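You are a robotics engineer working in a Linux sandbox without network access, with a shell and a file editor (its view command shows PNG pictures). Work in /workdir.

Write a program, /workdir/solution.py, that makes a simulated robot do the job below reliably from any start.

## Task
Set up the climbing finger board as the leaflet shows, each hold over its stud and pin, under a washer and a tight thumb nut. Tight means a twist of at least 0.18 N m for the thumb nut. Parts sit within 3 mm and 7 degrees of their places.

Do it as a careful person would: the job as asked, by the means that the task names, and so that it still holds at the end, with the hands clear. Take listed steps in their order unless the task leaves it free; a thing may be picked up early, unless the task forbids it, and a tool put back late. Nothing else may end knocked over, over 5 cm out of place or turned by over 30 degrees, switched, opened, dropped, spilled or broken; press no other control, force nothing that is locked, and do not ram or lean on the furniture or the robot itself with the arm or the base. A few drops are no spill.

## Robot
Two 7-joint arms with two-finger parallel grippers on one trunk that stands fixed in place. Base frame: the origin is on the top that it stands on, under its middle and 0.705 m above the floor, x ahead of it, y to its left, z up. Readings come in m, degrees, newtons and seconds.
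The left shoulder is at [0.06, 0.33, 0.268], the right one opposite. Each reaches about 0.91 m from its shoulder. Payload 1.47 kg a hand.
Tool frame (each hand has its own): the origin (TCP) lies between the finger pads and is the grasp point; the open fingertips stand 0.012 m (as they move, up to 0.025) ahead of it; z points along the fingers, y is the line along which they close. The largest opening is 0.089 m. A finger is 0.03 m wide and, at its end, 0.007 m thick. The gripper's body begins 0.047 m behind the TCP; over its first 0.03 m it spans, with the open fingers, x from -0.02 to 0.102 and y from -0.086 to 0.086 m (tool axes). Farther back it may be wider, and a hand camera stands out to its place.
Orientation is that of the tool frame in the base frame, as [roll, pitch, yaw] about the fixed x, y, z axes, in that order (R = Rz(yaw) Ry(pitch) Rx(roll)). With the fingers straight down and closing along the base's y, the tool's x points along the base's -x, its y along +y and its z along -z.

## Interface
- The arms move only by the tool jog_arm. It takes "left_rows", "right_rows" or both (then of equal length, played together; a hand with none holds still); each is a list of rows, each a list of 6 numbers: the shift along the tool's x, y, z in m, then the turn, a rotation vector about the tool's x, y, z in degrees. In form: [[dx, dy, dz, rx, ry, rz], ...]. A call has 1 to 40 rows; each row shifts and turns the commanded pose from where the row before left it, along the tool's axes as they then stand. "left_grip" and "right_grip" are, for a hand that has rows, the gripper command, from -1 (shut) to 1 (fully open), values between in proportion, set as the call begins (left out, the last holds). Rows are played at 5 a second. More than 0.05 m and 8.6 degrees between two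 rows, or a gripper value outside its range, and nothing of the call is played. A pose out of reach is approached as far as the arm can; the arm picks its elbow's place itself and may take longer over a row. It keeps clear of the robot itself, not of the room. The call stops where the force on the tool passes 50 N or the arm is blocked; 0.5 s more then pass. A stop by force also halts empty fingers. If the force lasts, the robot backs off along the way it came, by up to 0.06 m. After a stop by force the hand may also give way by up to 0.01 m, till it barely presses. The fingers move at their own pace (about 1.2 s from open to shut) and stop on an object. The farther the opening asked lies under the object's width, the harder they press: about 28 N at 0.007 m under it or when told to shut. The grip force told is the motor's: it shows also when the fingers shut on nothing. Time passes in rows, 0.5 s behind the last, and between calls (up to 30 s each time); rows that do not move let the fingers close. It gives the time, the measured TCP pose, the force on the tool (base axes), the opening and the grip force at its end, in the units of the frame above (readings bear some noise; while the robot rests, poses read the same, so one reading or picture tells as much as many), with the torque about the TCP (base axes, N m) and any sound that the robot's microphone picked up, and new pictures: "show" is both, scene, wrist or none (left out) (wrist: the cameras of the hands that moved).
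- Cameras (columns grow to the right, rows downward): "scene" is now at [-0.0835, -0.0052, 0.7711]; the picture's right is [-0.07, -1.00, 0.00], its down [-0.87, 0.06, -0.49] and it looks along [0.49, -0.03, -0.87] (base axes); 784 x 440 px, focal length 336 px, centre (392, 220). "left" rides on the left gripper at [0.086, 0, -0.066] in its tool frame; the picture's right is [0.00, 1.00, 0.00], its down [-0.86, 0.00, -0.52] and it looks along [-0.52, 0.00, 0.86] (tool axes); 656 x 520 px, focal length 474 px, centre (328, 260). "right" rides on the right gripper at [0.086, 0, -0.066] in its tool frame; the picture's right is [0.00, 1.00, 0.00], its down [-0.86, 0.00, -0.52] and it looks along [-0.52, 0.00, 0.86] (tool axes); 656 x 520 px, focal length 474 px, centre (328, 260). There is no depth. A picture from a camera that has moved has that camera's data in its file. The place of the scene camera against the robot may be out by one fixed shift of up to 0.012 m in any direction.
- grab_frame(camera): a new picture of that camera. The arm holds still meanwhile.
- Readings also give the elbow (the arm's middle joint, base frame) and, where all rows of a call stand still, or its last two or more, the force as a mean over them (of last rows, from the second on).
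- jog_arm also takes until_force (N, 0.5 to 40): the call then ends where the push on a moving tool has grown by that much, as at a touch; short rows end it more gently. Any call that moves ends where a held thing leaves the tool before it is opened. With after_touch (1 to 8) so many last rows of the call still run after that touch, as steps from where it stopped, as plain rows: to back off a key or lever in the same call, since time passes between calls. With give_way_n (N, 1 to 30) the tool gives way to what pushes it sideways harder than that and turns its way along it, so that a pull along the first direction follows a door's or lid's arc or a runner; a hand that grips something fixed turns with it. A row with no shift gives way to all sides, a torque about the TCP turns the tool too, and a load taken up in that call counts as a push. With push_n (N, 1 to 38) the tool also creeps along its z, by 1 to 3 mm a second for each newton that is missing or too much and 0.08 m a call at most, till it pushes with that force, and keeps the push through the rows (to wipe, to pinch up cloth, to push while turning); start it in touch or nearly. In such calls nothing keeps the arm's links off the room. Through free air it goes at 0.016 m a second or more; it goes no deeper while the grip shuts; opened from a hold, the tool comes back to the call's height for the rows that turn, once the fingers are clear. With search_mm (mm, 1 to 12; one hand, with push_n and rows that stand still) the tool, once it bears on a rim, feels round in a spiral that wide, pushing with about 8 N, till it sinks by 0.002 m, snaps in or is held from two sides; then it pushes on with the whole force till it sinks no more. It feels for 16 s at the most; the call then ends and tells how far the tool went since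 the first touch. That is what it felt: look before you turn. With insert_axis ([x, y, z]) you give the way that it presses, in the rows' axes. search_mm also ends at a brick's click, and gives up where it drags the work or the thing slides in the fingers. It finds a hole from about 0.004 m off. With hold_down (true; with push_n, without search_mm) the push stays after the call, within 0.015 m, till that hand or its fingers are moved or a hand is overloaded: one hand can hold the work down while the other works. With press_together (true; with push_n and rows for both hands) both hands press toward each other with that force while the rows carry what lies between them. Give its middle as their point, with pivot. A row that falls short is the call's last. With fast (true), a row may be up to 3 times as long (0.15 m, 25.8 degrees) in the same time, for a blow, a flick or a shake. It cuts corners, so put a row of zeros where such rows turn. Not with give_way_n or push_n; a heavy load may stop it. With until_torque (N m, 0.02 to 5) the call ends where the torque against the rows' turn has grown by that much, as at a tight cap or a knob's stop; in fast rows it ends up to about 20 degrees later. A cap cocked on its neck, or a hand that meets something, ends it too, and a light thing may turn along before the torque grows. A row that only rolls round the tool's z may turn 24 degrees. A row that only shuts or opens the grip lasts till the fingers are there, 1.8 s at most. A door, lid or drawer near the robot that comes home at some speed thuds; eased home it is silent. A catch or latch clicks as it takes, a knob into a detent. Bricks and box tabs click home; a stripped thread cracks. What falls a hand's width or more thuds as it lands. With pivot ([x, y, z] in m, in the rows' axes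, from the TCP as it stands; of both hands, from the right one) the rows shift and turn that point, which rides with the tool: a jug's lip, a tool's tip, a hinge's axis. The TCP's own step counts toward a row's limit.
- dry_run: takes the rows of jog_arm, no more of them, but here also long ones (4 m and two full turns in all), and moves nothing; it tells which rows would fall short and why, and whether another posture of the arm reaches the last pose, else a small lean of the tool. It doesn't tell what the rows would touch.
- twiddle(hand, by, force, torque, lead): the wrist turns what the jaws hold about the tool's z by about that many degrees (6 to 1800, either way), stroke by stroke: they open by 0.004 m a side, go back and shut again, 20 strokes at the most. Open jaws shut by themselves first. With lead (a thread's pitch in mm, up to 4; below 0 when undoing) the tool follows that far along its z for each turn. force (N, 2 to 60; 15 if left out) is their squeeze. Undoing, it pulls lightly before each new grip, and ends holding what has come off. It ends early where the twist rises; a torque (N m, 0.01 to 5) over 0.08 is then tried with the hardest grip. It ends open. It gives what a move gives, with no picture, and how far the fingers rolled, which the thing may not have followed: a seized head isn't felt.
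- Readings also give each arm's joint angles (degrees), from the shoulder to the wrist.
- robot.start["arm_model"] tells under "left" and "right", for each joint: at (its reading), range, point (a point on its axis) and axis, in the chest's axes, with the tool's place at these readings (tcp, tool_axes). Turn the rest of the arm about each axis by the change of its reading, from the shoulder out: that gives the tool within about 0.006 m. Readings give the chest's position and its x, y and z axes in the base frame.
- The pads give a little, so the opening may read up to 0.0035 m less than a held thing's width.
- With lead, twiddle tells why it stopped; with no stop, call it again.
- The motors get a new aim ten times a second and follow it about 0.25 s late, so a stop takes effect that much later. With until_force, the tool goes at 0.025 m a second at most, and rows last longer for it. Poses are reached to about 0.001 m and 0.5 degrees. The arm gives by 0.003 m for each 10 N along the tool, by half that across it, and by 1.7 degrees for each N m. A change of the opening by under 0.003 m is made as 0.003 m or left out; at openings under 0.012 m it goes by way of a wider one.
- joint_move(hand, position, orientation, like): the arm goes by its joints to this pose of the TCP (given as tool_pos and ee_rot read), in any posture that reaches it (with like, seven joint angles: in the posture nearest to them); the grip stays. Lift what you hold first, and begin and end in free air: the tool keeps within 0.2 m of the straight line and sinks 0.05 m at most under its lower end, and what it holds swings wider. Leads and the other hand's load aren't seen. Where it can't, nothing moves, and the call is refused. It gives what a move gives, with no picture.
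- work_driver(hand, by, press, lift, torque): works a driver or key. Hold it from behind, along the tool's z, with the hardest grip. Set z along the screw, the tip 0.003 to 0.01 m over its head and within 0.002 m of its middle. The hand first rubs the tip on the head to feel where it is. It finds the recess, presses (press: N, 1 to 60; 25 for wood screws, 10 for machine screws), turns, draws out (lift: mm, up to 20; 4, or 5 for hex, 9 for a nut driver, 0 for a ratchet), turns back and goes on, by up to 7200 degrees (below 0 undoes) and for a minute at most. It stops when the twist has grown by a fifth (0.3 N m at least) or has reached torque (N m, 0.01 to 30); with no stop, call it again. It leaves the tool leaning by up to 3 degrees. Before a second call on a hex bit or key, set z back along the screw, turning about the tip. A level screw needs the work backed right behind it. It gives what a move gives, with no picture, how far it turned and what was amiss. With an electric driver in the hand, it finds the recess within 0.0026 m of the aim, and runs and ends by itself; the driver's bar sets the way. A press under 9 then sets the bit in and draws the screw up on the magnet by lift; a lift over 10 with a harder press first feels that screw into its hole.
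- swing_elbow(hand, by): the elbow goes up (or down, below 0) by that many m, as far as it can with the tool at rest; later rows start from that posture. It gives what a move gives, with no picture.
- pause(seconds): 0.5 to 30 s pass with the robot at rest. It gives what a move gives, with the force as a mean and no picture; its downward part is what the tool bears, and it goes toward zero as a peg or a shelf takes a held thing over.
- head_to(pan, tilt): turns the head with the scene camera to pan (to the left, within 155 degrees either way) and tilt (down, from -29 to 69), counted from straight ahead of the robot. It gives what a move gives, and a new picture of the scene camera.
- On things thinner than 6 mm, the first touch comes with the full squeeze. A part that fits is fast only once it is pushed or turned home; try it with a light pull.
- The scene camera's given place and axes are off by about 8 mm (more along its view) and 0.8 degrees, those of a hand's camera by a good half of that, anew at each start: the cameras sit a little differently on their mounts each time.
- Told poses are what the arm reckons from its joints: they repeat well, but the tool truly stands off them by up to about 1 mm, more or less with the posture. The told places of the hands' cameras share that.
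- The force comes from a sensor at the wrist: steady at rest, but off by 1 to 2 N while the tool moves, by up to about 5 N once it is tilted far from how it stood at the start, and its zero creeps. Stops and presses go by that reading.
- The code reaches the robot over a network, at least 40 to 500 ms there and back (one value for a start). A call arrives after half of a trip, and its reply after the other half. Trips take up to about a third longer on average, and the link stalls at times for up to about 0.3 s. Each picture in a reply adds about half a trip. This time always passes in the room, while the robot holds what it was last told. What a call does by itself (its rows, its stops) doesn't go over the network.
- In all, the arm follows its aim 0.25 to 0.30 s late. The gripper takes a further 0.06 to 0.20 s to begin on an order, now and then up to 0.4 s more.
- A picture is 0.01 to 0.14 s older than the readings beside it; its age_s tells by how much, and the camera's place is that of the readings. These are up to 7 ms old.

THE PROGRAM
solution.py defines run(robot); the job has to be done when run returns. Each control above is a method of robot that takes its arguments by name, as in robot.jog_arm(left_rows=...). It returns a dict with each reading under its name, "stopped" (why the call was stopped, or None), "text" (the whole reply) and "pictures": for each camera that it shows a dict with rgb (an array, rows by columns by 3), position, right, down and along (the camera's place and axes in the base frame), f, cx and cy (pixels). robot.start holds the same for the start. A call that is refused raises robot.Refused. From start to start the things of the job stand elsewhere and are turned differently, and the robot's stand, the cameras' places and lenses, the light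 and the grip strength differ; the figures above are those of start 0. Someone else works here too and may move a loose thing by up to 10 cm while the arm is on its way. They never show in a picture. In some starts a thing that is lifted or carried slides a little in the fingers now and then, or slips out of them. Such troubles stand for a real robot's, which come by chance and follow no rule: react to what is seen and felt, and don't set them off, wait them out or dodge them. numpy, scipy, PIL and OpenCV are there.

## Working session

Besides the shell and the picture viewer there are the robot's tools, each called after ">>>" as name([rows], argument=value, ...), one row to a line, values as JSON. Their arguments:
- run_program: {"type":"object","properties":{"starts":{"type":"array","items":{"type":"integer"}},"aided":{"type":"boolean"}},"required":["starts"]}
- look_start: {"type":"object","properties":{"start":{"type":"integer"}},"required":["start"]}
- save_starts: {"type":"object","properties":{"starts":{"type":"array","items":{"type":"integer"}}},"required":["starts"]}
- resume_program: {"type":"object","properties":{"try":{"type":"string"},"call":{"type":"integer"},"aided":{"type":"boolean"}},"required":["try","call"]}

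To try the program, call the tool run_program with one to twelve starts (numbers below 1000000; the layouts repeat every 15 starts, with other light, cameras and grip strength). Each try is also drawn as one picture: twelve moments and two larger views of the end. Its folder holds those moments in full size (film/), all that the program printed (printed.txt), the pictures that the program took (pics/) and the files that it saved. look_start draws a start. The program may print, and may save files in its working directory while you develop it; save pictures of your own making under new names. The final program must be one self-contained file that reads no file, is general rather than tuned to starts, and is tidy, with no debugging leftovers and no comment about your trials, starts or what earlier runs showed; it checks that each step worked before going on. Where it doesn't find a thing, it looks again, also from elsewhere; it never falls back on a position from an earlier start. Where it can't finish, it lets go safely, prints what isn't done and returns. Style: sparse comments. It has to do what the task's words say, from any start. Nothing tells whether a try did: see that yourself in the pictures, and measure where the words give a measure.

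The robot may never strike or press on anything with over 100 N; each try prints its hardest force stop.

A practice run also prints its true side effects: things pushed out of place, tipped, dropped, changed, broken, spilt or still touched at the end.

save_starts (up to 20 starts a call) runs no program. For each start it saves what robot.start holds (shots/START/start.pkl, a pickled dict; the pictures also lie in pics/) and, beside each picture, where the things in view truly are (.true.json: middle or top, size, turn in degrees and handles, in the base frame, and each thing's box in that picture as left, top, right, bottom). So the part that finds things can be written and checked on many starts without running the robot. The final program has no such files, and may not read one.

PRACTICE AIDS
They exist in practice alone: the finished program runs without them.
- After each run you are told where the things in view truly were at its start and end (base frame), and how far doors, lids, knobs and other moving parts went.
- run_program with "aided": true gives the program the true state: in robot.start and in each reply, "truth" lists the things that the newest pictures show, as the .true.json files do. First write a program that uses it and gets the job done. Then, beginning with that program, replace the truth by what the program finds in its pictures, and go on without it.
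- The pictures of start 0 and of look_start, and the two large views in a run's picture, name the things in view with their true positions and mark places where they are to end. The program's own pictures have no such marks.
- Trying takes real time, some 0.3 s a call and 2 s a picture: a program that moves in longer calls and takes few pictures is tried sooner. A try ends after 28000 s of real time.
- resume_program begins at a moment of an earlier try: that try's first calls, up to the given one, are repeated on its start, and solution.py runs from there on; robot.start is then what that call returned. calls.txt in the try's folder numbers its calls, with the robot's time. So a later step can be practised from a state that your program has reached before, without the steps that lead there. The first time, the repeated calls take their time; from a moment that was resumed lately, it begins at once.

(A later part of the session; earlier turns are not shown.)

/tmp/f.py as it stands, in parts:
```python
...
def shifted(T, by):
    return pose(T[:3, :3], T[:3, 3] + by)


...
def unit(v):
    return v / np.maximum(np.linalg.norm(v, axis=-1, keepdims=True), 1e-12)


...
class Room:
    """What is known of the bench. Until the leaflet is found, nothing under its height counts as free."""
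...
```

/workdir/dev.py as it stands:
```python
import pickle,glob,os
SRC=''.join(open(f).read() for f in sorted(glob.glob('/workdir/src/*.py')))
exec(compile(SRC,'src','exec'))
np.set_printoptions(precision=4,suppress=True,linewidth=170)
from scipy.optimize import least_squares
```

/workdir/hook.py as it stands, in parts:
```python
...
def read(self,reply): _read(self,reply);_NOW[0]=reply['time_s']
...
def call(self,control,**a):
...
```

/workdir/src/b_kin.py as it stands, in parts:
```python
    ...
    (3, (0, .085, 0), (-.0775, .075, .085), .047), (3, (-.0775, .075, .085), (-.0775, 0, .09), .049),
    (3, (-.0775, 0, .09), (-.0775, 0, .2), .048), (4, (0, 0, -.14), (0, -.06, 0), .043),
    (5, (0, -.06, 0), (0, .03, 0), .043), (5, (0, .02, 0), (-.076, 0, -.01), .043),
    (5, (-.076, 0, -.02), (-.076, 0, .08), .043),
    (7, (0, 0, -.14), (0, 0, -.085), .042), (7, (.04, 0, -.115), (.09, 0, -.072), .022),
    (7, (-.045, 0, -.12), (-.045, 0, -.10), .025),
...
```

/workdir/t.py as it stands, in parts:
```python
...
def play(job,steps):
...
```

```bash
cd /workdir && cat t5.py t.py t3.py st.py build.py lg.sh; ls runs | tail -15; python - <<'E'
import re
s=open('src/b_kin.py').read()
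old=s[s.index("    (3, (-.0775, 0, .09), (-.0775, 0, .2), .048)"):s.index("    (7, (0, 0, -.14)")]
new='''    (3, (-.0775, 0, .09), (-.0775, 0, .2), .048), (4, (0, 0, -.15), (0, .052, -.075), .043),
    (4, (0, .052, -.075), (0, .056, 0), .041), (5, (0, -.015, 0), (0, .03, 0), .043),
    (5, (0, 0, 0), (-.076, 0, -.01), .043), (5, (0, 0, 0), (-.076, 0, .05), .04),
    (5, (-.076, 0, -.02), (-.076, 0, .08), .043),
'''
open('src/b_kin.py','w').write(s.replace(old,new))
E
```

```text
exec(open('dv.py').read())
out=pickle.load(open('runs/019_start0/out.pkl','rb'))
K={h:Kinematics(h,S(0)) for h in ('left','right')}
ims=[]
for hand,q,i in out:
    v=rp('019_start0',i);k=K[hand];B=k.balls(q[None])[0]
    im=v.rgb[:,:,::-1].copy()
    for links,col in (((0,1,2),(255,0,0)),((3,),(0,160,0)),((4,),(0,0,255)),((5,),(255,0,255)),((7,),(0,200,255))):
        m=np.zeros(im.shape[:2],np.uint8)
        for b,r,l in zip(B,k.radius,k.link):
            if l in links and apply(inv(v.camera),b)[2]>.08:
                d=unit(b-v.eye);ring=b+circle(r,24)@swing(UP,d).T
                cv2.fillConvexPoly(m,np.round(v.project(ring)).astype(np.int32),1)
        cs,_=cv2.findContours(m,cv2.RETR_EXTERNAL,cv2.CHAIN_APPROX_NONE);cv2.drawContours(im,cs,-1,col,1)
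    ims.append(im)
mont(ims,3,'v/a.png',.9,list(range(9)))
from dv import *
import time,sys
import dv
dv.note=lambda *a:None
RUNS={i:'013_start%d'%i for i in (0,5,8,9,10,11,12,13,14)};RUNS.update({i:'012_start%d'%i for i in (1,2,3,4,6,7)})
def park(a):
    q=a.best_posture(pose(hand_down(0),a.kin.shoulder+(0.36,0.18*np.sign(a.kin.shoulder[1]),0.1)))[0]
    if q is not None: a.q=q;a.tcp=a.kin.tool(q)
Arm.park=park
def flatten(job,p,T):
    if p.shape.reversible and T[2,2]<0: T=T@p.shape.half_turn(0)
    if angle_between(T[:3,2],UP)<(20 if p.shape is WASHER else 9 if p.shape.reversible else 4):
        T=pose(swing(T[:3,2],UP)@T[:3,:3],apply(T,p.shape.middle))@pose(p=-p.shape.middle)
    p.move(job.room.settled(p.shape,T))
def play(job,steps):
    out=[]
    for shape,target in steps:
        if not job.loose(shape): continue
        for n in range(5):
            t=time.time()
            try: plan=job.choose(shape,target)
            except Lost as e: out.append(f'!!NONE {shape.name} {[p.middle.round(3) for p in job.loose(shape)]}');job.room.parts.remove(job.loose(shape)[0]);break
            part,arm=plan.part,plan.arm;T=part.pose@plan.tool;G=plan.goal@plan.tool;sh=part.shape
            out.append(('' if plan.mounts else 'ASIDE%s '%(plan.goal[:3,3]*100).round())+f'{sh.name.split()[-1][0] if sh.round else sh.name[:3]}{arm.hand[0].upper()} {plan.cost:.1f}'+(f' s{angle_between(T[:3,2],-UP):.0f}/{angle_between(G[:3,2],-UP):.0f}' if min(-T[2,2],-G[2,2])<.99 else '')+(f' {time.time()-t:.0f}s' if time.time()-t>2 else ''))
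            arm.q=arm.best_posture(arm.raised(G))[0];arm.tcp=arm.kin.tool(arm.q)
            if plan.mounts: part.move(job.room.board@target);part.placed=True;break
            T=plan.goal
            if angle_between(T[:3,2],UP)<50: T=pose(swing(T[:3,2],UP)@T[:3,:3],apply(T,sh.middle))@pose(p=-sh.middle);T[2,3]=apply(plan.goal,sh.points)[:,2].min()-.0005
            part.move(T)
    return out
if __name__=='__main__':
  for s in map(int,sys.argv[1:]):
    job=bench(RUNS[s]);t0=time.time()
    for p in job.room.parts: flatten(job,p,p.pose)
    print(s,' | '.join(play(job,job.steps)),round(time.time()-t0),flush=True)
exec(open('dv.py').read())
import re
for run in sys.argv[1:]:
    log=open(glob.glob(f'runs/{run}*/log.txt')[0]).read().splitlines()
    steps={}
    for l in log:
        m=re.match(r'\[(\d+) p(\d+) .*\] STEP (\d+)',l)
        if m: cur=int(m.group(3))
        m=re.match(r'\[(\d+) p(\d+) .*\] in hand',l)
        if m: steps.setdefault(cur,[]).append(int(m.group(2))-1)
    out=[]
    for k,ids in steps.items():
        job=bench(run,f'state{k}.pkl');i=ids[-1]
        p=pickle.load(open(glob.glob(f'runs/{run}*/p{i:03d}.pkl')[0],'rb'))
        arms={a.hand:a for a in job.arms}
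        v=rp(run,i,arms)
        t=time.time()
        B=job.room.board.copy()
        try: B=v.p['board'];job.room.set_board(B)
        except Exception as e: print(e)
        f=fit(Assembly(job.room),flat_pose(*B[:2,3],0,heading(B[:,0])),[v],(4,4,0.7,.05,.05,1.5),reaches=(16,10,6,4,2.5,2))
        tgt=job.steps[k][1][:3,3]
        print(run,k,job.steps[k][0].name,i,'d',np.round((apply(f.pose,tgt)-apply(B,tgt))*1e3,1),'yaw %.2f'%(heading(f.pose[:,0])-heading(B[:,0])),'sc %.2f h %.2f seen %.2f t %.2f'%(f.score,f.holes,f.seen,time.time()-t))
import re,glob,sys,collections
for f in sorted(glob.glob(f'runs/{sys.argv[1]}_*/log.txt')):
    out=[];cur=None
    for l in open(f):
        m=re.search(r'PLAN (.*) (True|False) (\w+) cost (\S+) p\[.*?\] r\[\S+ (\S+) ',l)
        if m: cur=[m.group(1).split()[-1][0].upper() if m.group(2)=='True' else m.group(1).split()[-1][0]+'~',0,float(m.group(5))];out.append(cur)
        if ' aimed ' in l: cur[1]+=1
    print(f.split('/')[1],' '.join(f"{n}{k if k!=1 else ''}"+(f'({l:.0f})' if abs(l)>5 else '') for n,k,l in out))
import glob,sys
parts=[''.join(l for l in open(f) if not l.rstrip().endswith('#D')).strip('\n') for f in sorted(glob.glob('/workdir/src/*.py'))]
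open(sys.argv[1],'w').write('\n\n\n'.join(parts)+'\n')
#!/bin/bash
# lg.sh run start from to : log lines between call numbers
awk -v a=$3 -v b=$4 '{n=substr($1,2)+0; if(n>=a&&n<=b) print}' /workdir/runs/$1*_start$2/log.txt | sed -E 's/ t[0-9]+ c[0-9]+\]/]/; s/np.float64//g; s/stopped in row ([0-9]+) \((left|right) hand\): /row\1 /; s/the force on the tool changed by as much as was asked[^|]*/TOUCH /; s/(left|right) joints allow a turn about the tool.s z of: \[[^]]*\]//; s/; the commanded pose[^|]*//; s/the twist at the wrist rose to the torque asked for/TIGHT/; s/, .lead.: 1.25, .torque.: 0.27//; s/ +/ /g' | cut -c1-${5:-200}
016_start22
016_start23
016_start24
017_start20
018_start25
018_start26
018_start27
018_start28
018_start29
018_start30
018_start32
018_start34
018_start35
018_start37
019_start0
```

```bash
cd /workdir && python t5.py && python st.py 018
```

```text
018_start25 R R(30) H H(-10) H H W W(-10) W(-10) W(-20) N N N N P2 P P(10)
018_start26 R3 R(10) H H H H W3 W3 W2(-10) W3(-20) N N N2 N4(40) P P P3
018_start27 R2(-10) R H H H H W W2 W(-10) W4(-20) W N N N N(-27) P P P(10)
018_start28 R R3 H H2 H H W W2 W2(-10) W4(-20) W N2(-6) N0 N N3 N P P(-10) P0(-60) P2(-50)
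018_start29 R R3 H H H H W2 W0 W(-10) W W(-30) N2 N N2 N P P(20) P(20)
018_start30 R(-10) R0 R0 R H H0 h~0 h~0
018_start32 R R H H H H W3 W2 W(-10) W3(-20) N N N(-29) N(-18) P P P3 R
018_start34 R R H H H H W2 W3 W(-10) W4(-20)
018_start35 R R H H(30) H H W W(10) W0(20) W(-20) W3(12) N N3 N4(16) N0(-40)
018_start37 R0
```

View /workdir/v/a.png

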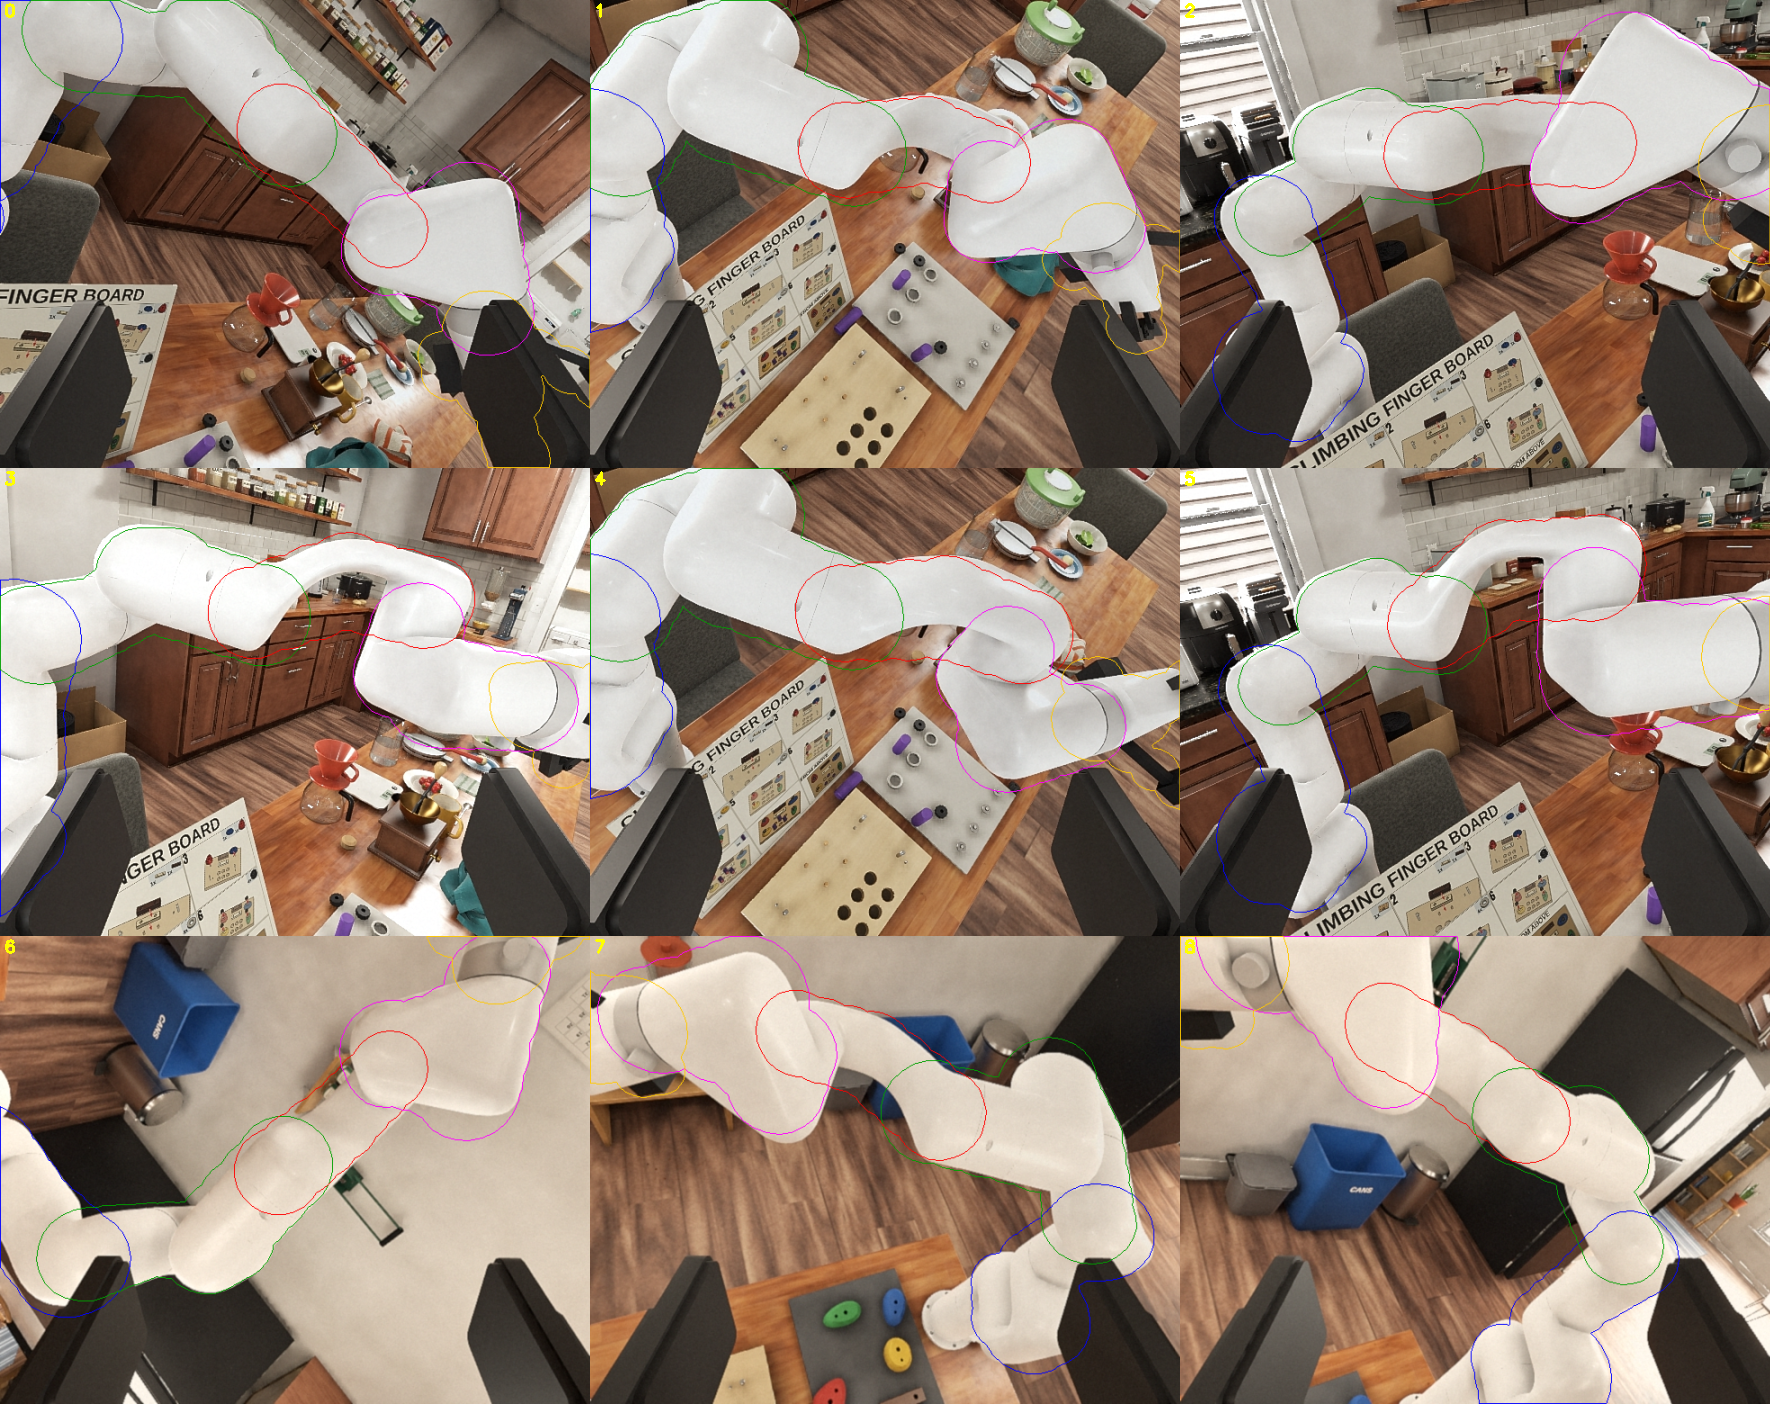

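```bash
cd /workdir && python st.py 016; python st.py 015; python st.py 014; grep -n "STEP" runs/018_start26/log.txt | tr '\n' ' ' | cut -c1-900
```

```text
016_start15 R0 R0(-10) R0 R0 H0 h~0(40) h~0(40)
016_start16 R0 R0 H0 H0 H0 H0 W0 W0 W0(-10) n~0 W0 p~0(10) W0(20) N0 N0 N0 N0 N0 N0 N0 N0 N0 N0 N0 N0 N0 N0 N0
016_start17 R0 R0 H0 H0 H0 H0 W0 W0 W0(-10) W0(-30) W0 N0 N0 N0 N0 N0 N0 N0 N0 N0 N0 N0 N0 N0
016_start18 R0 R0 H0 H0 H0 H0(10) W0 W0 W0(-10) W0(-30) N0 N0 N0 N0 N0 N0 P0 P0 P0 P0 P0 P0 P0 P0 P0(-20)
016_start19 R0 R0 H0 H0 H0 H0 W0 W0 W0(-10) W0(-30) W0 N0 N0 N0(-28) N0 n~0(-8) n~0(-32) n~0(-31) n~0(-31) n~0(-31) n~0(-51) n~0(-51) n~0(-51) n~0(-61) n~0(-60)
016_start20 R0 R0 H0 H0(30) H0 H0 H0 W0 W0 W0(-10) W0(-20) W0 N0 N0 N0(26) N0 N0
016_start21 R0(-10) R0 R0 H0 H0 H0 H0(13) W0 W0 W0(-10) W0(-20) W0(-20) W0(-20) W0(-40) N0 N0 N0 N0 N0 N0(-18) N0 P0 P0 P0 P0 P0 P0 P0 P0(20) P0 P0 P0 P0 P0 P0 n~0
016_start22 R0 R0 H0 H0 H0 H0 W0 W0 W0(-10) W0(-30) W0 N0 N0(14) N0 N0 N0 N0 N0 N0 N0 N0 N0 N0 N0 N0
016_start23 R0 R0 H0 H0 H0 H0 W0 W0 W0(-10) W0(-30) p~0(-16) W0
016_start24 R0 R0 R0 H0 H0 H0 H0 W0 W0 W0(-10) W0(-20) W0(-20)
015_start1 
014_start1 R0 R0 H0 H0 H0 H0 W0 W0 W0(-10)
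1:[60 p26 t128 c50] STEP 0 30:[96 p33 t202 c55] STEP 1 44:[122 p38 t245 c58] STEP 2 58:[142 p43 t282 c60] STEP 3 72:[164 p48 t324 c63] STEP 4 90:[189 p53 t379 c73] STEP 5 103:[211 p58 t419 c75] STEP 6 161:[272 p66 t500 c80] STEP 7 216:[325 p74 t570 c85] STEP 8 270:[380 p81 t641 c90] STEP 9 328:[437 p89 t718 c95] STEP 10 354:[468 p96 t932 c101] STEP 11 382:[502 p103 t1160 c105] STEP 12 419:[543 p111 t1393 c113] STEP 13 514:[650 p127 t1707 c131] STEP 14 527:[671 p132 t1742 c133] STEP 15 542:[691 p137 t1782 c136] STEP 16 577:[731 p147 t1846 c142] STEP 1 
```

```bash
cd /workdir && awk '/STEP 0/{p=1} /STEP 1$/{p=0} p' runs/018_start26/log.txt | sed -E 's/ t[0-9]+ c[0-9]+\]/]/; s/stopped in row ([0-9]+) \((left|right) hand\): /row\1 /; s/the force on the tool changed by as much as was asked[^|]*/TOUCH /; s/ +/ /g' | cut -c1-170;  awk '/STEP 6/{p=1} /STEP 8$/{p=0} p' runs/018_start26/log.txt | sed -E 's/ t[0-9]+ c[0-9]+\]/]/; s/stopped in row ([0-9]+) \((left|right) hand\): /row\1 /; s/the force on the tool changed by as much as was asked[^|]*/TOUCH /; s/ +/ /g' | grep -v TOUCH | cut -c1-170
```

```text
[60 p26] STEP 0
[61 p26] PLAN dark rung True right cost 2.8 p[135.6 -51.3 37.6] r[180.0 0.0 -34.9] -> p[369.4 156.8 53.6] r[180.0 0.0 45.1] open 38
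[64 p27] track dark rung p[125.8 -45.3 8.8] r[0.0 -0.0 -34.9] sc 0.93 h 0.97 seen 1.00 last 0.93 moved 1.3 turn 0.0
[66 p28] track dark rung p[125.7 -45.4 8.7] r[0.0 0.0 -34.8] sc 0.89 h 0.96 seen 1.00 last 0.85 moved 0.2 turn 0.0
[68 p28] closed 24.0 of 24.0 F [ 0.2 -0.1 -0.1] p[-0.6 -0.1 0.2] r[-0.1 -0.2 0.1]
[69 p28] lifted [ 0.1 -0.4 -0.4]
[73 p29] in hand dark rung [ 0.54 0.28 -0.48] [-0.21 -0.27 -0.48] sc 0.90 h 0.90 seen 0.41 open 24.0
[73 p29] board p[415.7 92.7 -0.1] r[-0.0 0.0 44.5] sc 0.85 seen 0.12
[76 p29] aimed p[0.3 0.1 0.2] r[0.2 -0.1 -0.2]
[76 p29] left 16.2 F [ 0.1 -0.3 -0.3] p[361.1 148.7 42.0] r[0.1 -0.0 44.3]
[77 p29] right jog_arm {'until_force': 6} | row7 TOUCH | right joints allow a turn about the tool's z of: [190.0, -220.0] ~ F [-0.2 -0.8 0.2] z64.1
[77 p29] left 10.0 F [-0.2 -0.8 0.2] p[360.9 148.9 35.8] r[0.1 0.1 44.3]
[78 p29] right jog_arm {'until_force': 6} | row3 TOUCH | right joints allow a turn about the tool's z of: [190.0, -220.0] ~ F [-0.3 -0.6 0.1] z64.1
[78 p29] left 10.0 F [-0.3 -0.6 0.1] p[360.9 148.8 35.8] r[0.1 0.1 44.3]
[80 p30] in hand dark rung [0.21 0.1 0.01] [ 0.47 -0.54 0.04] sc 0.84 h 0.91 seen 0.40 open 24.0
[80 p30] board p[415.9 92.7 -0.0] r[-0.0 0.0 44.5] sc 0.83 seen 0.14
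[83 p30] aimed p[-0.3 0.2 0.0] r[-0.0 0.1 0.1]
[83 p30] left 16.0 F [ 0.3 -0.2 -0.3] p[360.8 148.2 41.9] r[-0.1 0.1 44.7]
[84 p30] right jog_arm {'until_force': 6} | row7 TOUCH | right joints allow a turn about the tool's z of: [190.0, -220.0] ~ F [-0.2 -0.7 0. ] z63.7
[84 p30] left 9.5 F [-0.2 -0.7 0. ] p[360.8 148.2 35.4] r[-0.1 0.3 44.7]
[85 p30] right jog_arm {'until_force': 6} | row4 TOUCH | right joints allow a turn about the tool's z of: [190.0, -220.0] ~ F [-0.1 -0.5 0.2] z63.8
[85 p30] left 9.6 F [-0.1 -0.5 0.2] p[360.9 148.3 35.5] r[-0.1 0.3 44.7]
[87 p31] in hand dark rung [-0.04 0.03 0.17] [ 0.07 -0.39 0.07] sc 0.83 h 0.89 seen 0.39 open 24.0
[87 p31] board p[415.4 92.8 0.2] r[-0.0 0.0 44.6] sc 0.85 seen 0.14
[90 p31] aimed p[-0.5 0.3 0.3] r[0.0 -0.0 -0.3]
[90 p31] left 16.3 F [ 0.3 -0.2 -0.4] p[359.0 147.1 42.4] r[-0.0 -0.0 44.2]
[91 p31] left -0.4 F [2.5 0.8 2.3] p[360.3 147.4 25.7] r[-0.0 -0.1 44.2]
[96 p33] board p[415.9 92.5 0.0] r[-0.0 -0.0 44.5] sc 0.86 seen 0.27
[96 p33] seen_at dark rung p[-0.8 0.2 -0.6] r[0.2 0.3 -0.3] sc 0.90 h 0.85 seen 1.00
[211 p58] STEP 6
[212 p58] PLAN washer True left cost 2.1 p[683.5 148.3 36.8] r[-180.0 -0.0 -16.8] -> p[300.6 51.0 76.5] r[180.0 0.0 -30.0] open 36
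[214 p59] track washer p[682.5 148.5 13.9] r[-0.0 -0.0 13.5] sc 0.89 h 0.99 seen 1.00 last 0.89 moved 1.1 turn 0.3
[215 p59] left swing_elbow {'by': 0.03} | None | F [-0.5 0. 0.6] z117.8
[216 p59] hemmed [ 169.6 -50. -138.9 75.1 -33.2 66.8 16.6] gap 41.0 z 104.1
[217 p59] left swing_elbow {'by': 0.03} | None | left hand out of reach, approached as far as the arm can: row 1 F [-0.3 -0.4 0.5] z104.4
[218 p59] hemmed [ 170.2 -50.5 -140.4 76. -32.9 64.9 16.6] gap 41.0 z 90.2
[219 p59] left swing_elbow {'by': 0.03} | None | left hand out of reach, approached as far as the arm can: row 1 F [-0.4 -0.2 0.6] z90.3
[220 p59] hemmed [ 170.8 -51.2 -141.7 76.7 -32.7 63.1 16.6] gap 41.0 z 76.3
[221 p59] left swing_elbow {'by': 0.03} | None | left hand out of reach, approached as far as the arm can: row 1 F [-0.2 -0.1 0.5] z76.4
[222 p59] hemmed [ 171.6 -52. -143.3 77. -32.4 61.6 16.5] gap 41.0 z 62.5
[223 p59] left swing_elbow {'by': 0.03} | None | left hand out of reach, approached as far as the arm can: row 1 F [-0.4 -0.5 0.4] z62.7
[224 p59] hemmed [ 172.1 -52.7 -144.5 77.8 -32.3 59.8 16.7] gap 41.0 z 48.6
[225 p60] track washer p[682.6 148.8 14.8] r[-0.0 -0.0 15.2] sc 0.75 h 0.85 seen 1.00 last 0.83 moved 0.9 turn 1.7
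[226 p60] left swing_elbow {'by': 0.03} | None | left hand out of reach, approached as far as the arm can: row 1 F [-0.4 -0.2 0.7] z48.9
[227 p60] hemmed [ 174.5 -51.5 -148.3 77.7 -28.8 58.8 16.9] gap 41.0 z 48.7
[228 p60] hemmed [ 170.3 -55.1 -141.5 77.4 -36.2 59.9 20.4] gap 41.0 z 37.0
[229 p60] closed 21.6 of 22.0 F [-0.4 -0.1 0.6] p[0.2 -0.2 0.5] r[0.1 -0.1 0.0]
[230 p60] left swing_elbow {'by': 0.03} | None | left hand out of reach, approached as far as the arm can: row 1 F [-0.3 -0.3 0.5] z36.8
[231 p60] hemmed [ 169.9 -54.4 -140.5 77. -36.2 61.3 20.1] gap 41.0 z 49.1
[231 p60] lifted [-0.3 0.1 -0.2]
[232 p60] left swing_elbow {'by': 0.03} | None | left hand out of reach, approached as far as the arm can: row 1 F [-0.4 0.1 0.4] z49.1
[233 p60] hemmed [ 171.3 -52.2 -142.8 77. -32.9 61.7 18.5] gap 41.0 z 62.3
[234 p60] left swing_elbow {'by': 0.03} | None | left hand out of reach, approached as far as the arm can: row 1 F [-0.3 -0.1 0.5] z62.6
[235 p60] hemmed [ 172.9 -50.1 -145.2 76.6 -29.6 62.4 16.9] gap 41.0 z 76.4
[236 p60] left swing_elbow {'by': 0.03} | None | left hand out of reach, approached as far as the arm can: row 1 F [-0.4 -0.1 0.6] z76.7
[237 p60] hemmed [ 170.4 -50.4 -140.8 76.1 -32.5 64.8 18.3] gap 41.0 z 89.9
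[238 p60] left swing_elbow {'by': 0.03} | None | left hand out of reach, approached as far as the arm can: row 1 F [-0.4 -0.1 0.5] z90.6
[239 p60] hemmed [ 173.1 -47.7 -145.2 75.7 -27.7 65.1 15.9] gap 41.0 z 104.3
[240 p60] left swing_elbow {'by': 0.03} | None | left hand out of reach, approached as far as the arm can: row 1 F [-0.4 0.1 0.4] z104.2
[241 p60] hemmed [ 174. -46.4 -146.5 74.9 -25.4 66.1 14.6] gap 41.0 z 117.4
[247 p61] in hand washer [-0.2 -0.25 0.3 ] [0.08 0.23 0.02] sc 0.93 h 0.91 seen 0.74 open 21.6
[247 p61] board p[416.3 94.7 -0.4] r[-0.0 0.0 45.5] sc 0.58 seen 0.19
[250 p61] aimed p[0.2 0.6 -0.3] r[0.3 0.0 -1.0]
[250 p61] left 15.7 F [-0.5 0.1 0.2] p[302.3 50.4 69.3] r[0.3 0.0 0.1]
[251 p61] left 10.4 F [-0.3 0.3 0. ] p[302.4 50.1 64.0] r[0.3 0.0 0.1]
[252 p61] left 9.9 F [-0.2 0.4 0.3] p[302.4 49.9 63.5] r[0.3 0.0 0.1]
[253 p61] left 9.7 F [-0.5 0.3 0.4] p[302.3 50.1 63.3] r[0.3 0.0 0.1]
[255 p62] in hand washer [-0.1 -0.01 0.5 ] [-0.16 -4.9 0.02] sc 0.86 h 0.78 seen 0.74 open 21.6
[255 p62] board p[416.3 94.3 -0.5] r[-0.0 0.0 45.5] sc 0.56 seen 0.19
[258 p62] aimed p[-0.4 -0.0 0.8] r[0.4 -0.2 -0.9]
[258 p62] left 16.8 F [-0.3 0.2 0.1] p[301.7 49.5 70.4] r[0.3 -0.2 0.2]
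[259 p62] left 9.9 F [-0.1 0. 0.4] p[301.5 49.1 63.5] r[0.3 -0.2 0.2]
[260 p62] left 9.9 F [-0.1 -0.1 0.3] p[301.6 49.0 63.5] r[0.3 -0.2 0.2]
[262 p63] in hand washer [-0.21 0.01 0.43] [-0.2 -1.28 -0.01] sc 0.86 h 0.80 seen 0.74 open 21.6
[262 p63] board p[416.2 94.1 -0.8] r[-0.0 0.0 45.4] sc 0.55 seen 0.20
[265 p63] aimed p[0.1 0.6 0.4] r[-0.4 -0.0 -0.9]
[265 p63] left 16.4 F [-0.1 0.1 0.2] p[300.6 51.0 69.7] r[-0.5 -0.0 0.1]
[266 p63] left 1.0 F [-0.1 0.3 1.1] p[301.0 50.3 54.3] r[-0.4 -0.1 0.2]
[267 p64] level p[0.1 -0.0 0.1] r[0.6 1.4 0.1] sc 0.76 h 0.63
[272 p66] board p[416.3 93.8 -0.5] r[-0.1 0.1 45.2] sc 0.67 seen 0.23
[272 p66] seen_at washer p[-0.5 0.6 -0.1] r[-0.7 -0.2 -1.0] sc 0.79 h 0.72 seen 1.00
[272 p66] STEP 7
[272 p66] PLAN washer True left cost 2.3 p[724.4 189.3 36.6] r[180.0 -0.0 -35.9] -> p[456.2 212.2 75.7] r[179.9 -0.0 -30.0] open 36
[276 p67] track washer p[723.9 190.0 14.3] r[0.0 0.0 26.2] sc 0.84 h 0.99 seen 1.00 last 0.84 moved 0.9 turn 2.1
[277 p67] left swing_elbow {'by': 0.03} | None | left hand out of reach, approached as far as the arm can: row 1 F [-0.3 0.3 0.4] z118.1
[278 p67] hemmed [ 171.3 -55.8 -142.4 62.5 -32.1 71.3 -9.4] gap 39.4 z 103.8
[279 p67] left swing_elbow {'by': 0.03} | None | left hand out of reach, approached as far as the arm can: row 1 F [-0.4 -0.2 0.6] z104.1
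[280 p67] hemmed [ 171.8 -56. -144.1 63.8 -31.2 69.1 -9.1] gap 38.7 z 89.8
[281 p67] left swing_elbow {'by': 0.03} | None | left hand out of reach, approached as far as the arm can: row 1 F [-0.2 0.3 0.4] z90.1
[282 p67] hemmed [ 172.6 -56.8 -145.8 63.8 -30.5 67.7 -9. ] gap 36.9 z 76.7
[283 p67] left swing_elbow {'by': 0.03} | None | left hand out of reach, approached as far as the arm can: row 1 F [-0.1 0.2 0.2] z76.8
[284 p67] hemmed [ 172.5 -57.7 -146.1 64.6 -30.9 66.2 -8.2] gap 35.7 z 63.0
[285 p67] left swing_elbow {'by': 0.03} | None | left hand out of reach, approached as far as the arm can: row 1 F [-0.3 0.2 0.1] z63.0
[286 p67] hemmed [ 172.7 -58.8 -146.6 64.9 -31.3 64.8 -8. ] gap 34.1 z 49.9
[287 p68] track washer p[724.1 189.9 15.5] r[-0.0 -0.0 26.9] sc 0.83 h 0.89 seen 1.00 last 0.85 moved 1.1 turn 0.7
[288 p68] left swing_elbow {'by': 0.03} | None | left hand out of reach, approached as far as the arm can: row 1 F [-0.3 0. 0.3] z49.8
[289 p68] hemmed [ 174.7 -57.8 -150.4 65.2 -28.1 63.6 -7.9] gap 33.7 z 48.0
[290 p68] hemmed [ 170.9 -60.8 -142.9 64.8 -35.8 65. -5.3] gap 22.2 z 39.5
[291 p68] closed 21.6 of 22.0 F [-0.3 0.4 0.4] p[0.1 -0.1 -0.2] r[0.3 -0.0 0.2]
[292 p68] left swing_elbow {'by': 0.03} | None | left hand out of reach, approached as far as the arm can: row 1 F [-0.3 0.2 0.4] z38.2
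[293 p68] hemmed [ 170.8 -59.9 -142.5 64.8 -35.5 66. -5.4] gap 26.2 z 50.3
[293 p68] lifted [ 0.3 0. -0.3]
[294 p68] left swing_elbow {'by': 0.03} | None | left hand out of reach, approached as far as the arm can: row 1 F [-0.3 0. 0.4] z50.1
[295 p68] hemmed [ 172.7 -57.9 -146.1 64.3 -31.2 66.4 -7.4] gap 35.3 z 62.7
[296 p68] left swing_elbow {'by': 0.03} | None | left hand out of reach, approached as far as the arm can: row 1 F [-0.1 0.2 0.2] z63.1
[297 p68] hemmed [ 173.4 -56.4 -147.2 63.6 -29.3 67.7 -8.2] gap 36.7 z 78.3
[298 p68] left swing_elbow {'by': 0.03} | None | left hand out of reach, approached as far as the arm can: row 1 F [-0.5 0.3 0.1] z77.6
[299 p68] hemmed [ 171.4 -56.7 -142.8 63. -32.6 69.9 -7. ] gap 38.1 z 91.3
[300 p68] left swing_elbow {'by': 0.03} | None | left hand out of reach, approached as far as the arm can: row 1 F [-0.6 0.3 0.1] z91.1
[301 p68] hemmed [ 173.5 -54.2 -147.1 62.8 -28. 70.1 -8.8] gap 39.7 z 105.0
[302 p68] left swing_elbow {'by': 0.03} | None | left hand out of reach, approached as far as the arm can: row 1 F [-0.4 0.2 0.2] z104.5
[303 p68] hemmed [ 171. -54.5 -141.7 62.7 -32.4 72.1 -6.9] gap 41.0 z 118.2
[306 p69] in hand washer [ 0.05 -0.26 0.03] [ 0.05 -0.23 0.01] sc 0.82 h 0.73 seen 0.74 open 21.6
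[306 p69] board p[416.7 93.5 -0.1] r[0.0 0.0 45.0] sc 0.70 seen 0.25
[309 p69] aimed p[0.2 -0.3 -0.1] r[-0.3 -0.0 0.2]
[309 p69] left 15.9 F [-0.5 0.4 0. ] p[457.3 211.4 69.8] r[-0.3 -0.0 30.0]
[310 p69] left 10.6 F [-0.2 0.4 0.2] p[457.2 211.5 64.5] r[-0.3 -0.0 30.0]
[311 p69] left 10.6 F [-0.3 0.3 0.3] p[457.2 211.5 64.5] r[-0.3 -0.0 30.0]
[313 p70] in hand washer [-0.09 0. 0.13] [0.08 0.33 0.01] sc 0.87 h 0.80 seen 0.74 open 21.6
[313 p70] board p[416.5 93.5 -0.1] r[0.0 0.0 45.1] sc 0.70 seen 0.25
[313 p70] aimed p[0.1 -0.5 -0.0] r[-0.6 -0.1 0.2]
[313 p70] left 16.0 F [-0.6 0.4 0. ] p[457.1 211.2 69.9] r[-0.6 -0.1 30.0]
[314 p70] left 10.3 F [-0.3 0.3 0.5] p[457.0 211.8 64.2] r[-0.6 -0.1 30.0]
[315 p70] left 10.4 F [-0.5 0.3 0.5] p[457.0 211.7 64.3] r[-0.6 -0.1 30.0]
[317 p71] in hand washer [-0.12 -0.01 0.13] [ 0.01 -0.14 -0.01] sc 0.87 h 0.80 seen 0.74 open 21.6
[317 p71] board p[416.4 93.5 0.0] r[-0.0 0.0 45.0] sc 0.69 seen 0.25
[318 p71] aimed p[0.1 -0.0 -0.2] r[-0.1 -0.2 0.1]
[318 p71] left 15.8 F [-0.2 0.5 0.4] p[455.4 212.5 69.7] r[-0.1 -0.2 29.9]
[319 p71] left 0.1 F [-0.2 0.2 0.2] p[456.0 212.4 54.1] r[-0.1 -0.1 30.0]
[320 p72] level p[0.0 -0.1 0.0] r[-0.2 -0.2 0.0] sc 0.78 h 0.66
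[325 p74] board p[416.7 93.7 0.0] r[-0.0 -0.0 45.1] sc 0.79 seen 0.29
[325 p74] seen_at washer p[-0.2 0.1 -0.4] r[-0.5 -0.4 -2.9] sc 0.80 h 0.78 seen 1.00
```

```bash
cd /workdir && sed -n 72,80p runs/018_start26/calls.txt | cut -c1-200; cat > solution.py <<'E'
exec(open('/workdir/dev.py').read())
def run(robot):
    room=Room();arm=Arm(robot,'right',room);arm.other=Arm(robot,'left',room)
    T0=arm.tcp.copy();F0=arm.force.copy()
    ax=np.cross(T0[:3,1],UP);ay=unit(T0[:3,1]*(1,1,0))
    loc=lambda v:np.array([v@ax,v@ay,v[2]])
    for dx,dy in ((0,0),(1.6,0),(-1,0),(0,1.2)):
        T=shifted(T0,(ax*dx+ay*dy)*MM)
        arm.play([T],step=.002,rest=2);F0=arm.force.copy()
        print('off',dx,dy,(loc(arm.tcp[:3,3]-T0[:3,3])*1e3).round(1))
        arm.play([shifted(arm.tcp,-UP*.003)],step=.001,rest=2)
        for k in range(8):
            R=arm.tcp[:3,:3]
            arm.call('jog_arm',right_rows=[list(R.T@(-UP*.0008))+[0,0,0],STILL,STILL,STILL])
            print('   ',(loc(arm.tcp[:3,3]-T0[:3,3])*1e3).round(1),loc(arm.force-F0).round(1),arm.stopped)
            if arm.force[2]-F0[2]>12:break
        arm.play([shifted(arm.tcp,UP*(T0[2,3]-arm.tcp[2,3]))],step=.003)
    for dx,dy in ((0,0),(-2.5,0),(0,2.5)):
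        T=shifted(T0,(ax*dx+ay*dy-UP*2.5)*MM)
        arm.play([T],step=.002,rest=2)
        r=arm.call('jog_arm',right_rows=[STILL]*3,push_n=8,search_mm=4,insert_axis=list(arm.tcp[:3,:3].T@-UP))
        print('search',dx,dy,r['time_s'],(loc(arm.tcp[:3,3]-T0[:3,3])*1e3).round(1),loc(arm.force-F0).round(1),arm.stopped,[l for l in r['text'].splitlines() if not l.startswith(('left_','right_','time_s','chest','head pan'))])
        arm.play([shifted(arm.tcp,UP*(T0[2,3]-arm.tcp[2,3]))],step=.003)
E
```

```text
72 171.3 s jog_arm
73 171.5 s grab_frame
74 173.3 s jog_arm
75 174.4 s jog_arm
76 175.6 s jog_arm
77 177.8 s jog_arm
78 179.1 s jog_arm
79 180.3 s jog_arm
80 180.5 s grab_frame
```

>>> resume_program(try="018_start26", call=76)

```text
start 26: the program ran to its end; ended at 273 s after 53 calls; force stops 0; side effects: fb dark is still touched; picture: runs/020_start26/film.png
truly, at the start (base frame, m): red climbing hold middle [0.235, -0.106, 0.02], turned 103.0 degrees; thick washer middle [0.683, 0.148, 0.018], turned 45.0 degrees; blue climbing hold middle [0.268, -0.311, 0.02], turned 97.0 degrees; thick washer middle [0.724, 0.19, 0.018], turned 45.0 degrees; thick washer middle [0.765, 0.231, 0.018], turned 45.0 degrees; thick washer middle [0.806, 0.272, 0.018], turned 45.0 degrees; dark finger rung middle [0.126, -0.045, 0.019], turned 146.0 degrees; climbing peg middle [0.578, 0.455, 0.044], turned -28.0 degrees; climbing peg middle [0.632, 0.365, 0.044], turned -104.0 degrees; climbing peg middle [0.505, 0.281, 0.044], turned 4.0 degrees; thumb nut middle [0.682, 0.302, 0.017], turned 93.0 degrees; thumb nut middle [0.631, 0.156, 0.017], turned 128.0 degrees; thumb nut middle [0.711, 0.364, 0.017], turned -18.0 degrees; thumb nut middle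 [0.824, 0.196, 0.008], turned 94.0 degrees; finger board leaflet middle [0.239, 0.27, 0.133], turned 45.0 degrees; finger board middle [0.416, 0.093, 0.033], turned 45.0 degrees
truly, at the end (base frame, m): red climbing hold middle [0.235, -0.106, 0.02], turned 103.0 degrees; thick washer middle [0.683, 0.148, 0.018], turned 45.0 degrees; blue climbing hold middle [0.268, -0.311, 0.02], turned 97.0 degrees; thick washer middle [0.724, 0.19, 0.018], turned 45.0 degrees; yellow climbing hold middle [0.166, -0.187, 0.02], turned 45.0 degrees; thick washer middle [0.765, 0.231, 0.018], turned 45.0 degrees; green climbing hold middle [0.357, -0.228, 0.02], turned 5.0 degrees; thick washer middle [0.806, 0.272, 0.018], turned 45.0 degrees; dark finger rung middle [0.36, 0.148, 0.055], turned -135.0 degrees; pale finger rung middle [0.074, -0.143, 0.016], turned -109.0 degrees; climbing peg middle [0.578, 0.455, 0.044], turned -28.0 degrees; climbing peg middle [0.632, 0.365, 0.044], turned -104.0 degrees; climbing peg middle [0.505, 0.281, 0.044], turned 4.0 degrees; thumb nut middle [0.682, 0.302, 0.017], turned 93.0 degrees; thumb nut middle [0.631, 0.156, 0.017], turned 128.0 degrees; thumb nut middle [0.711, 0.364, 0.017], turned -18.0 degrees
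truly, parts that move: coffee mill crank turns from 0 (shut) to 360 (open) degrees: 0 at the start, 0 to 0 on the way, 0 at the end
6.6] [3.5 1.7 6.2] None
    [ 0.3 -0.1 -6.6] [3.5 1.8 6.2] None
off 1.6 0 [0.8 0.4 0.1]
    [ 0.6  0.5 -3.2] [-0.1 -0.1  0.2] None
    [ 0.8  0.4 -4.1] [-0.1 -0.1  0.2] None
    [ 0.7  0.4 -4.1] [ 0.  -0.1  0.2] None
    [ 0.8  0.3 -5.4] [0.  0.  0.3] None
    [ 0.7  0.4 -6.5] [-0.1 -0.   0.3] None
    [ 0.7  0.4 -6.5] [-0.1 -0.1  0.3] None
    [ 0.6  0.4 -7.6] [0.  0.  0.4] None
    [ 0.8  0.5 -8.7] [-0.1 -0.   0.4] None
off -1 0 [-0.8 -0.1 -0.2]
    [-0.9 -0.1 -3.7] [-0.2 -0.1  0.2] None
    [-1.  -0.3 -4.9] [0.  0.  0.3] None
    [-1.  -0.3 -4.9] [-0.1 -0.1  0.4] None
    [-0.8 -0.4 -5.4] [ 0.8 -0.1  2.1] None
    [-0.7 -0.3 -5.3] [ 2.3 -0.5  3.3] None
    [-0.7 -0.3 -5.3] [4.2 0.2 5.6] None
    [-0.6 -0.4 -5.3] [6.4 0.6 8.3] None
    [-0.6 -0.4 -5.4] [6.4 0.7 9.3] None
off 0 1.2 [ 0.1  0.3 -0.2]
    [-0.1  0.5 -3.6] [-0.2  0.1  0.1] None
    [-0.1  0.5 -3.6] [-0.3 -0.1  0.1] None
    [ 0.1  0.5 -4.8] [-0.3  0.1  0.1] None
    [-0.1  0.2 -5.9] [-0.4  0.2  0. ] None
    [ 0.2  0.2 -6.4] [0.8 0.1 1.8] None
    [ 0.6  0.4 -6.5] [1.1 0.2 2.3] None
    [ 0.6  0.4 -6.6] [1.4 0.4 2.8] None
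    [ 0.5  0.4 -9.5] [-0.1  0.1  0. ] None
search 0 0 249.8 [  1.5   0.5 -16.5] [0.2 0.2 1.2] stopped in row 3 (right hand): it sank and bears again, or is held from two sides; the commanded pose is now the measured one ["right joints allow a turn about the tool's z of: [190.0, -220.0]", 'the right tool went since the first touch: [-0.0009, -0.0011, -0.0103]', 'stopped in row 3 (right hand): it sank and bears again, or is held from two sides; the commanded pose is now the measured one']
search -2.5 0 261.1 [  1.8   0.1 -17.7] [0.1 0.6 1.9] stopped in row 3 (right hand): it sank and bears again, or is held from two sides; the commanded pose is now the measured one ["right joints allow a turn about the tool's z of: [190.0, -220.0]", 'the right tool went since the first touch: [-0.0034, -0.0043, -0.0129]', 'stopped in row 3 (right hand): it sank and bears again, or is held from two sides; the commanded pose is now the measured one']
search 0 2.5 270.9 [  2.1  -0.1 -18.7] [-2.1  1.1  0.5] stopped in row 3 (right hand): it sank and bears again, or is held from two sides; the commanded pose is now the measured one ["right joints allow a turn about the tool's z of: [190.0, -220.0]", 'the right tool went since the first touch: [-0.004, -0.0005, -0.0128]', 'stopped in row 3 (right hand): it sank and bears again, or is held from two sides; the commanded pose is now the measured one']
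```

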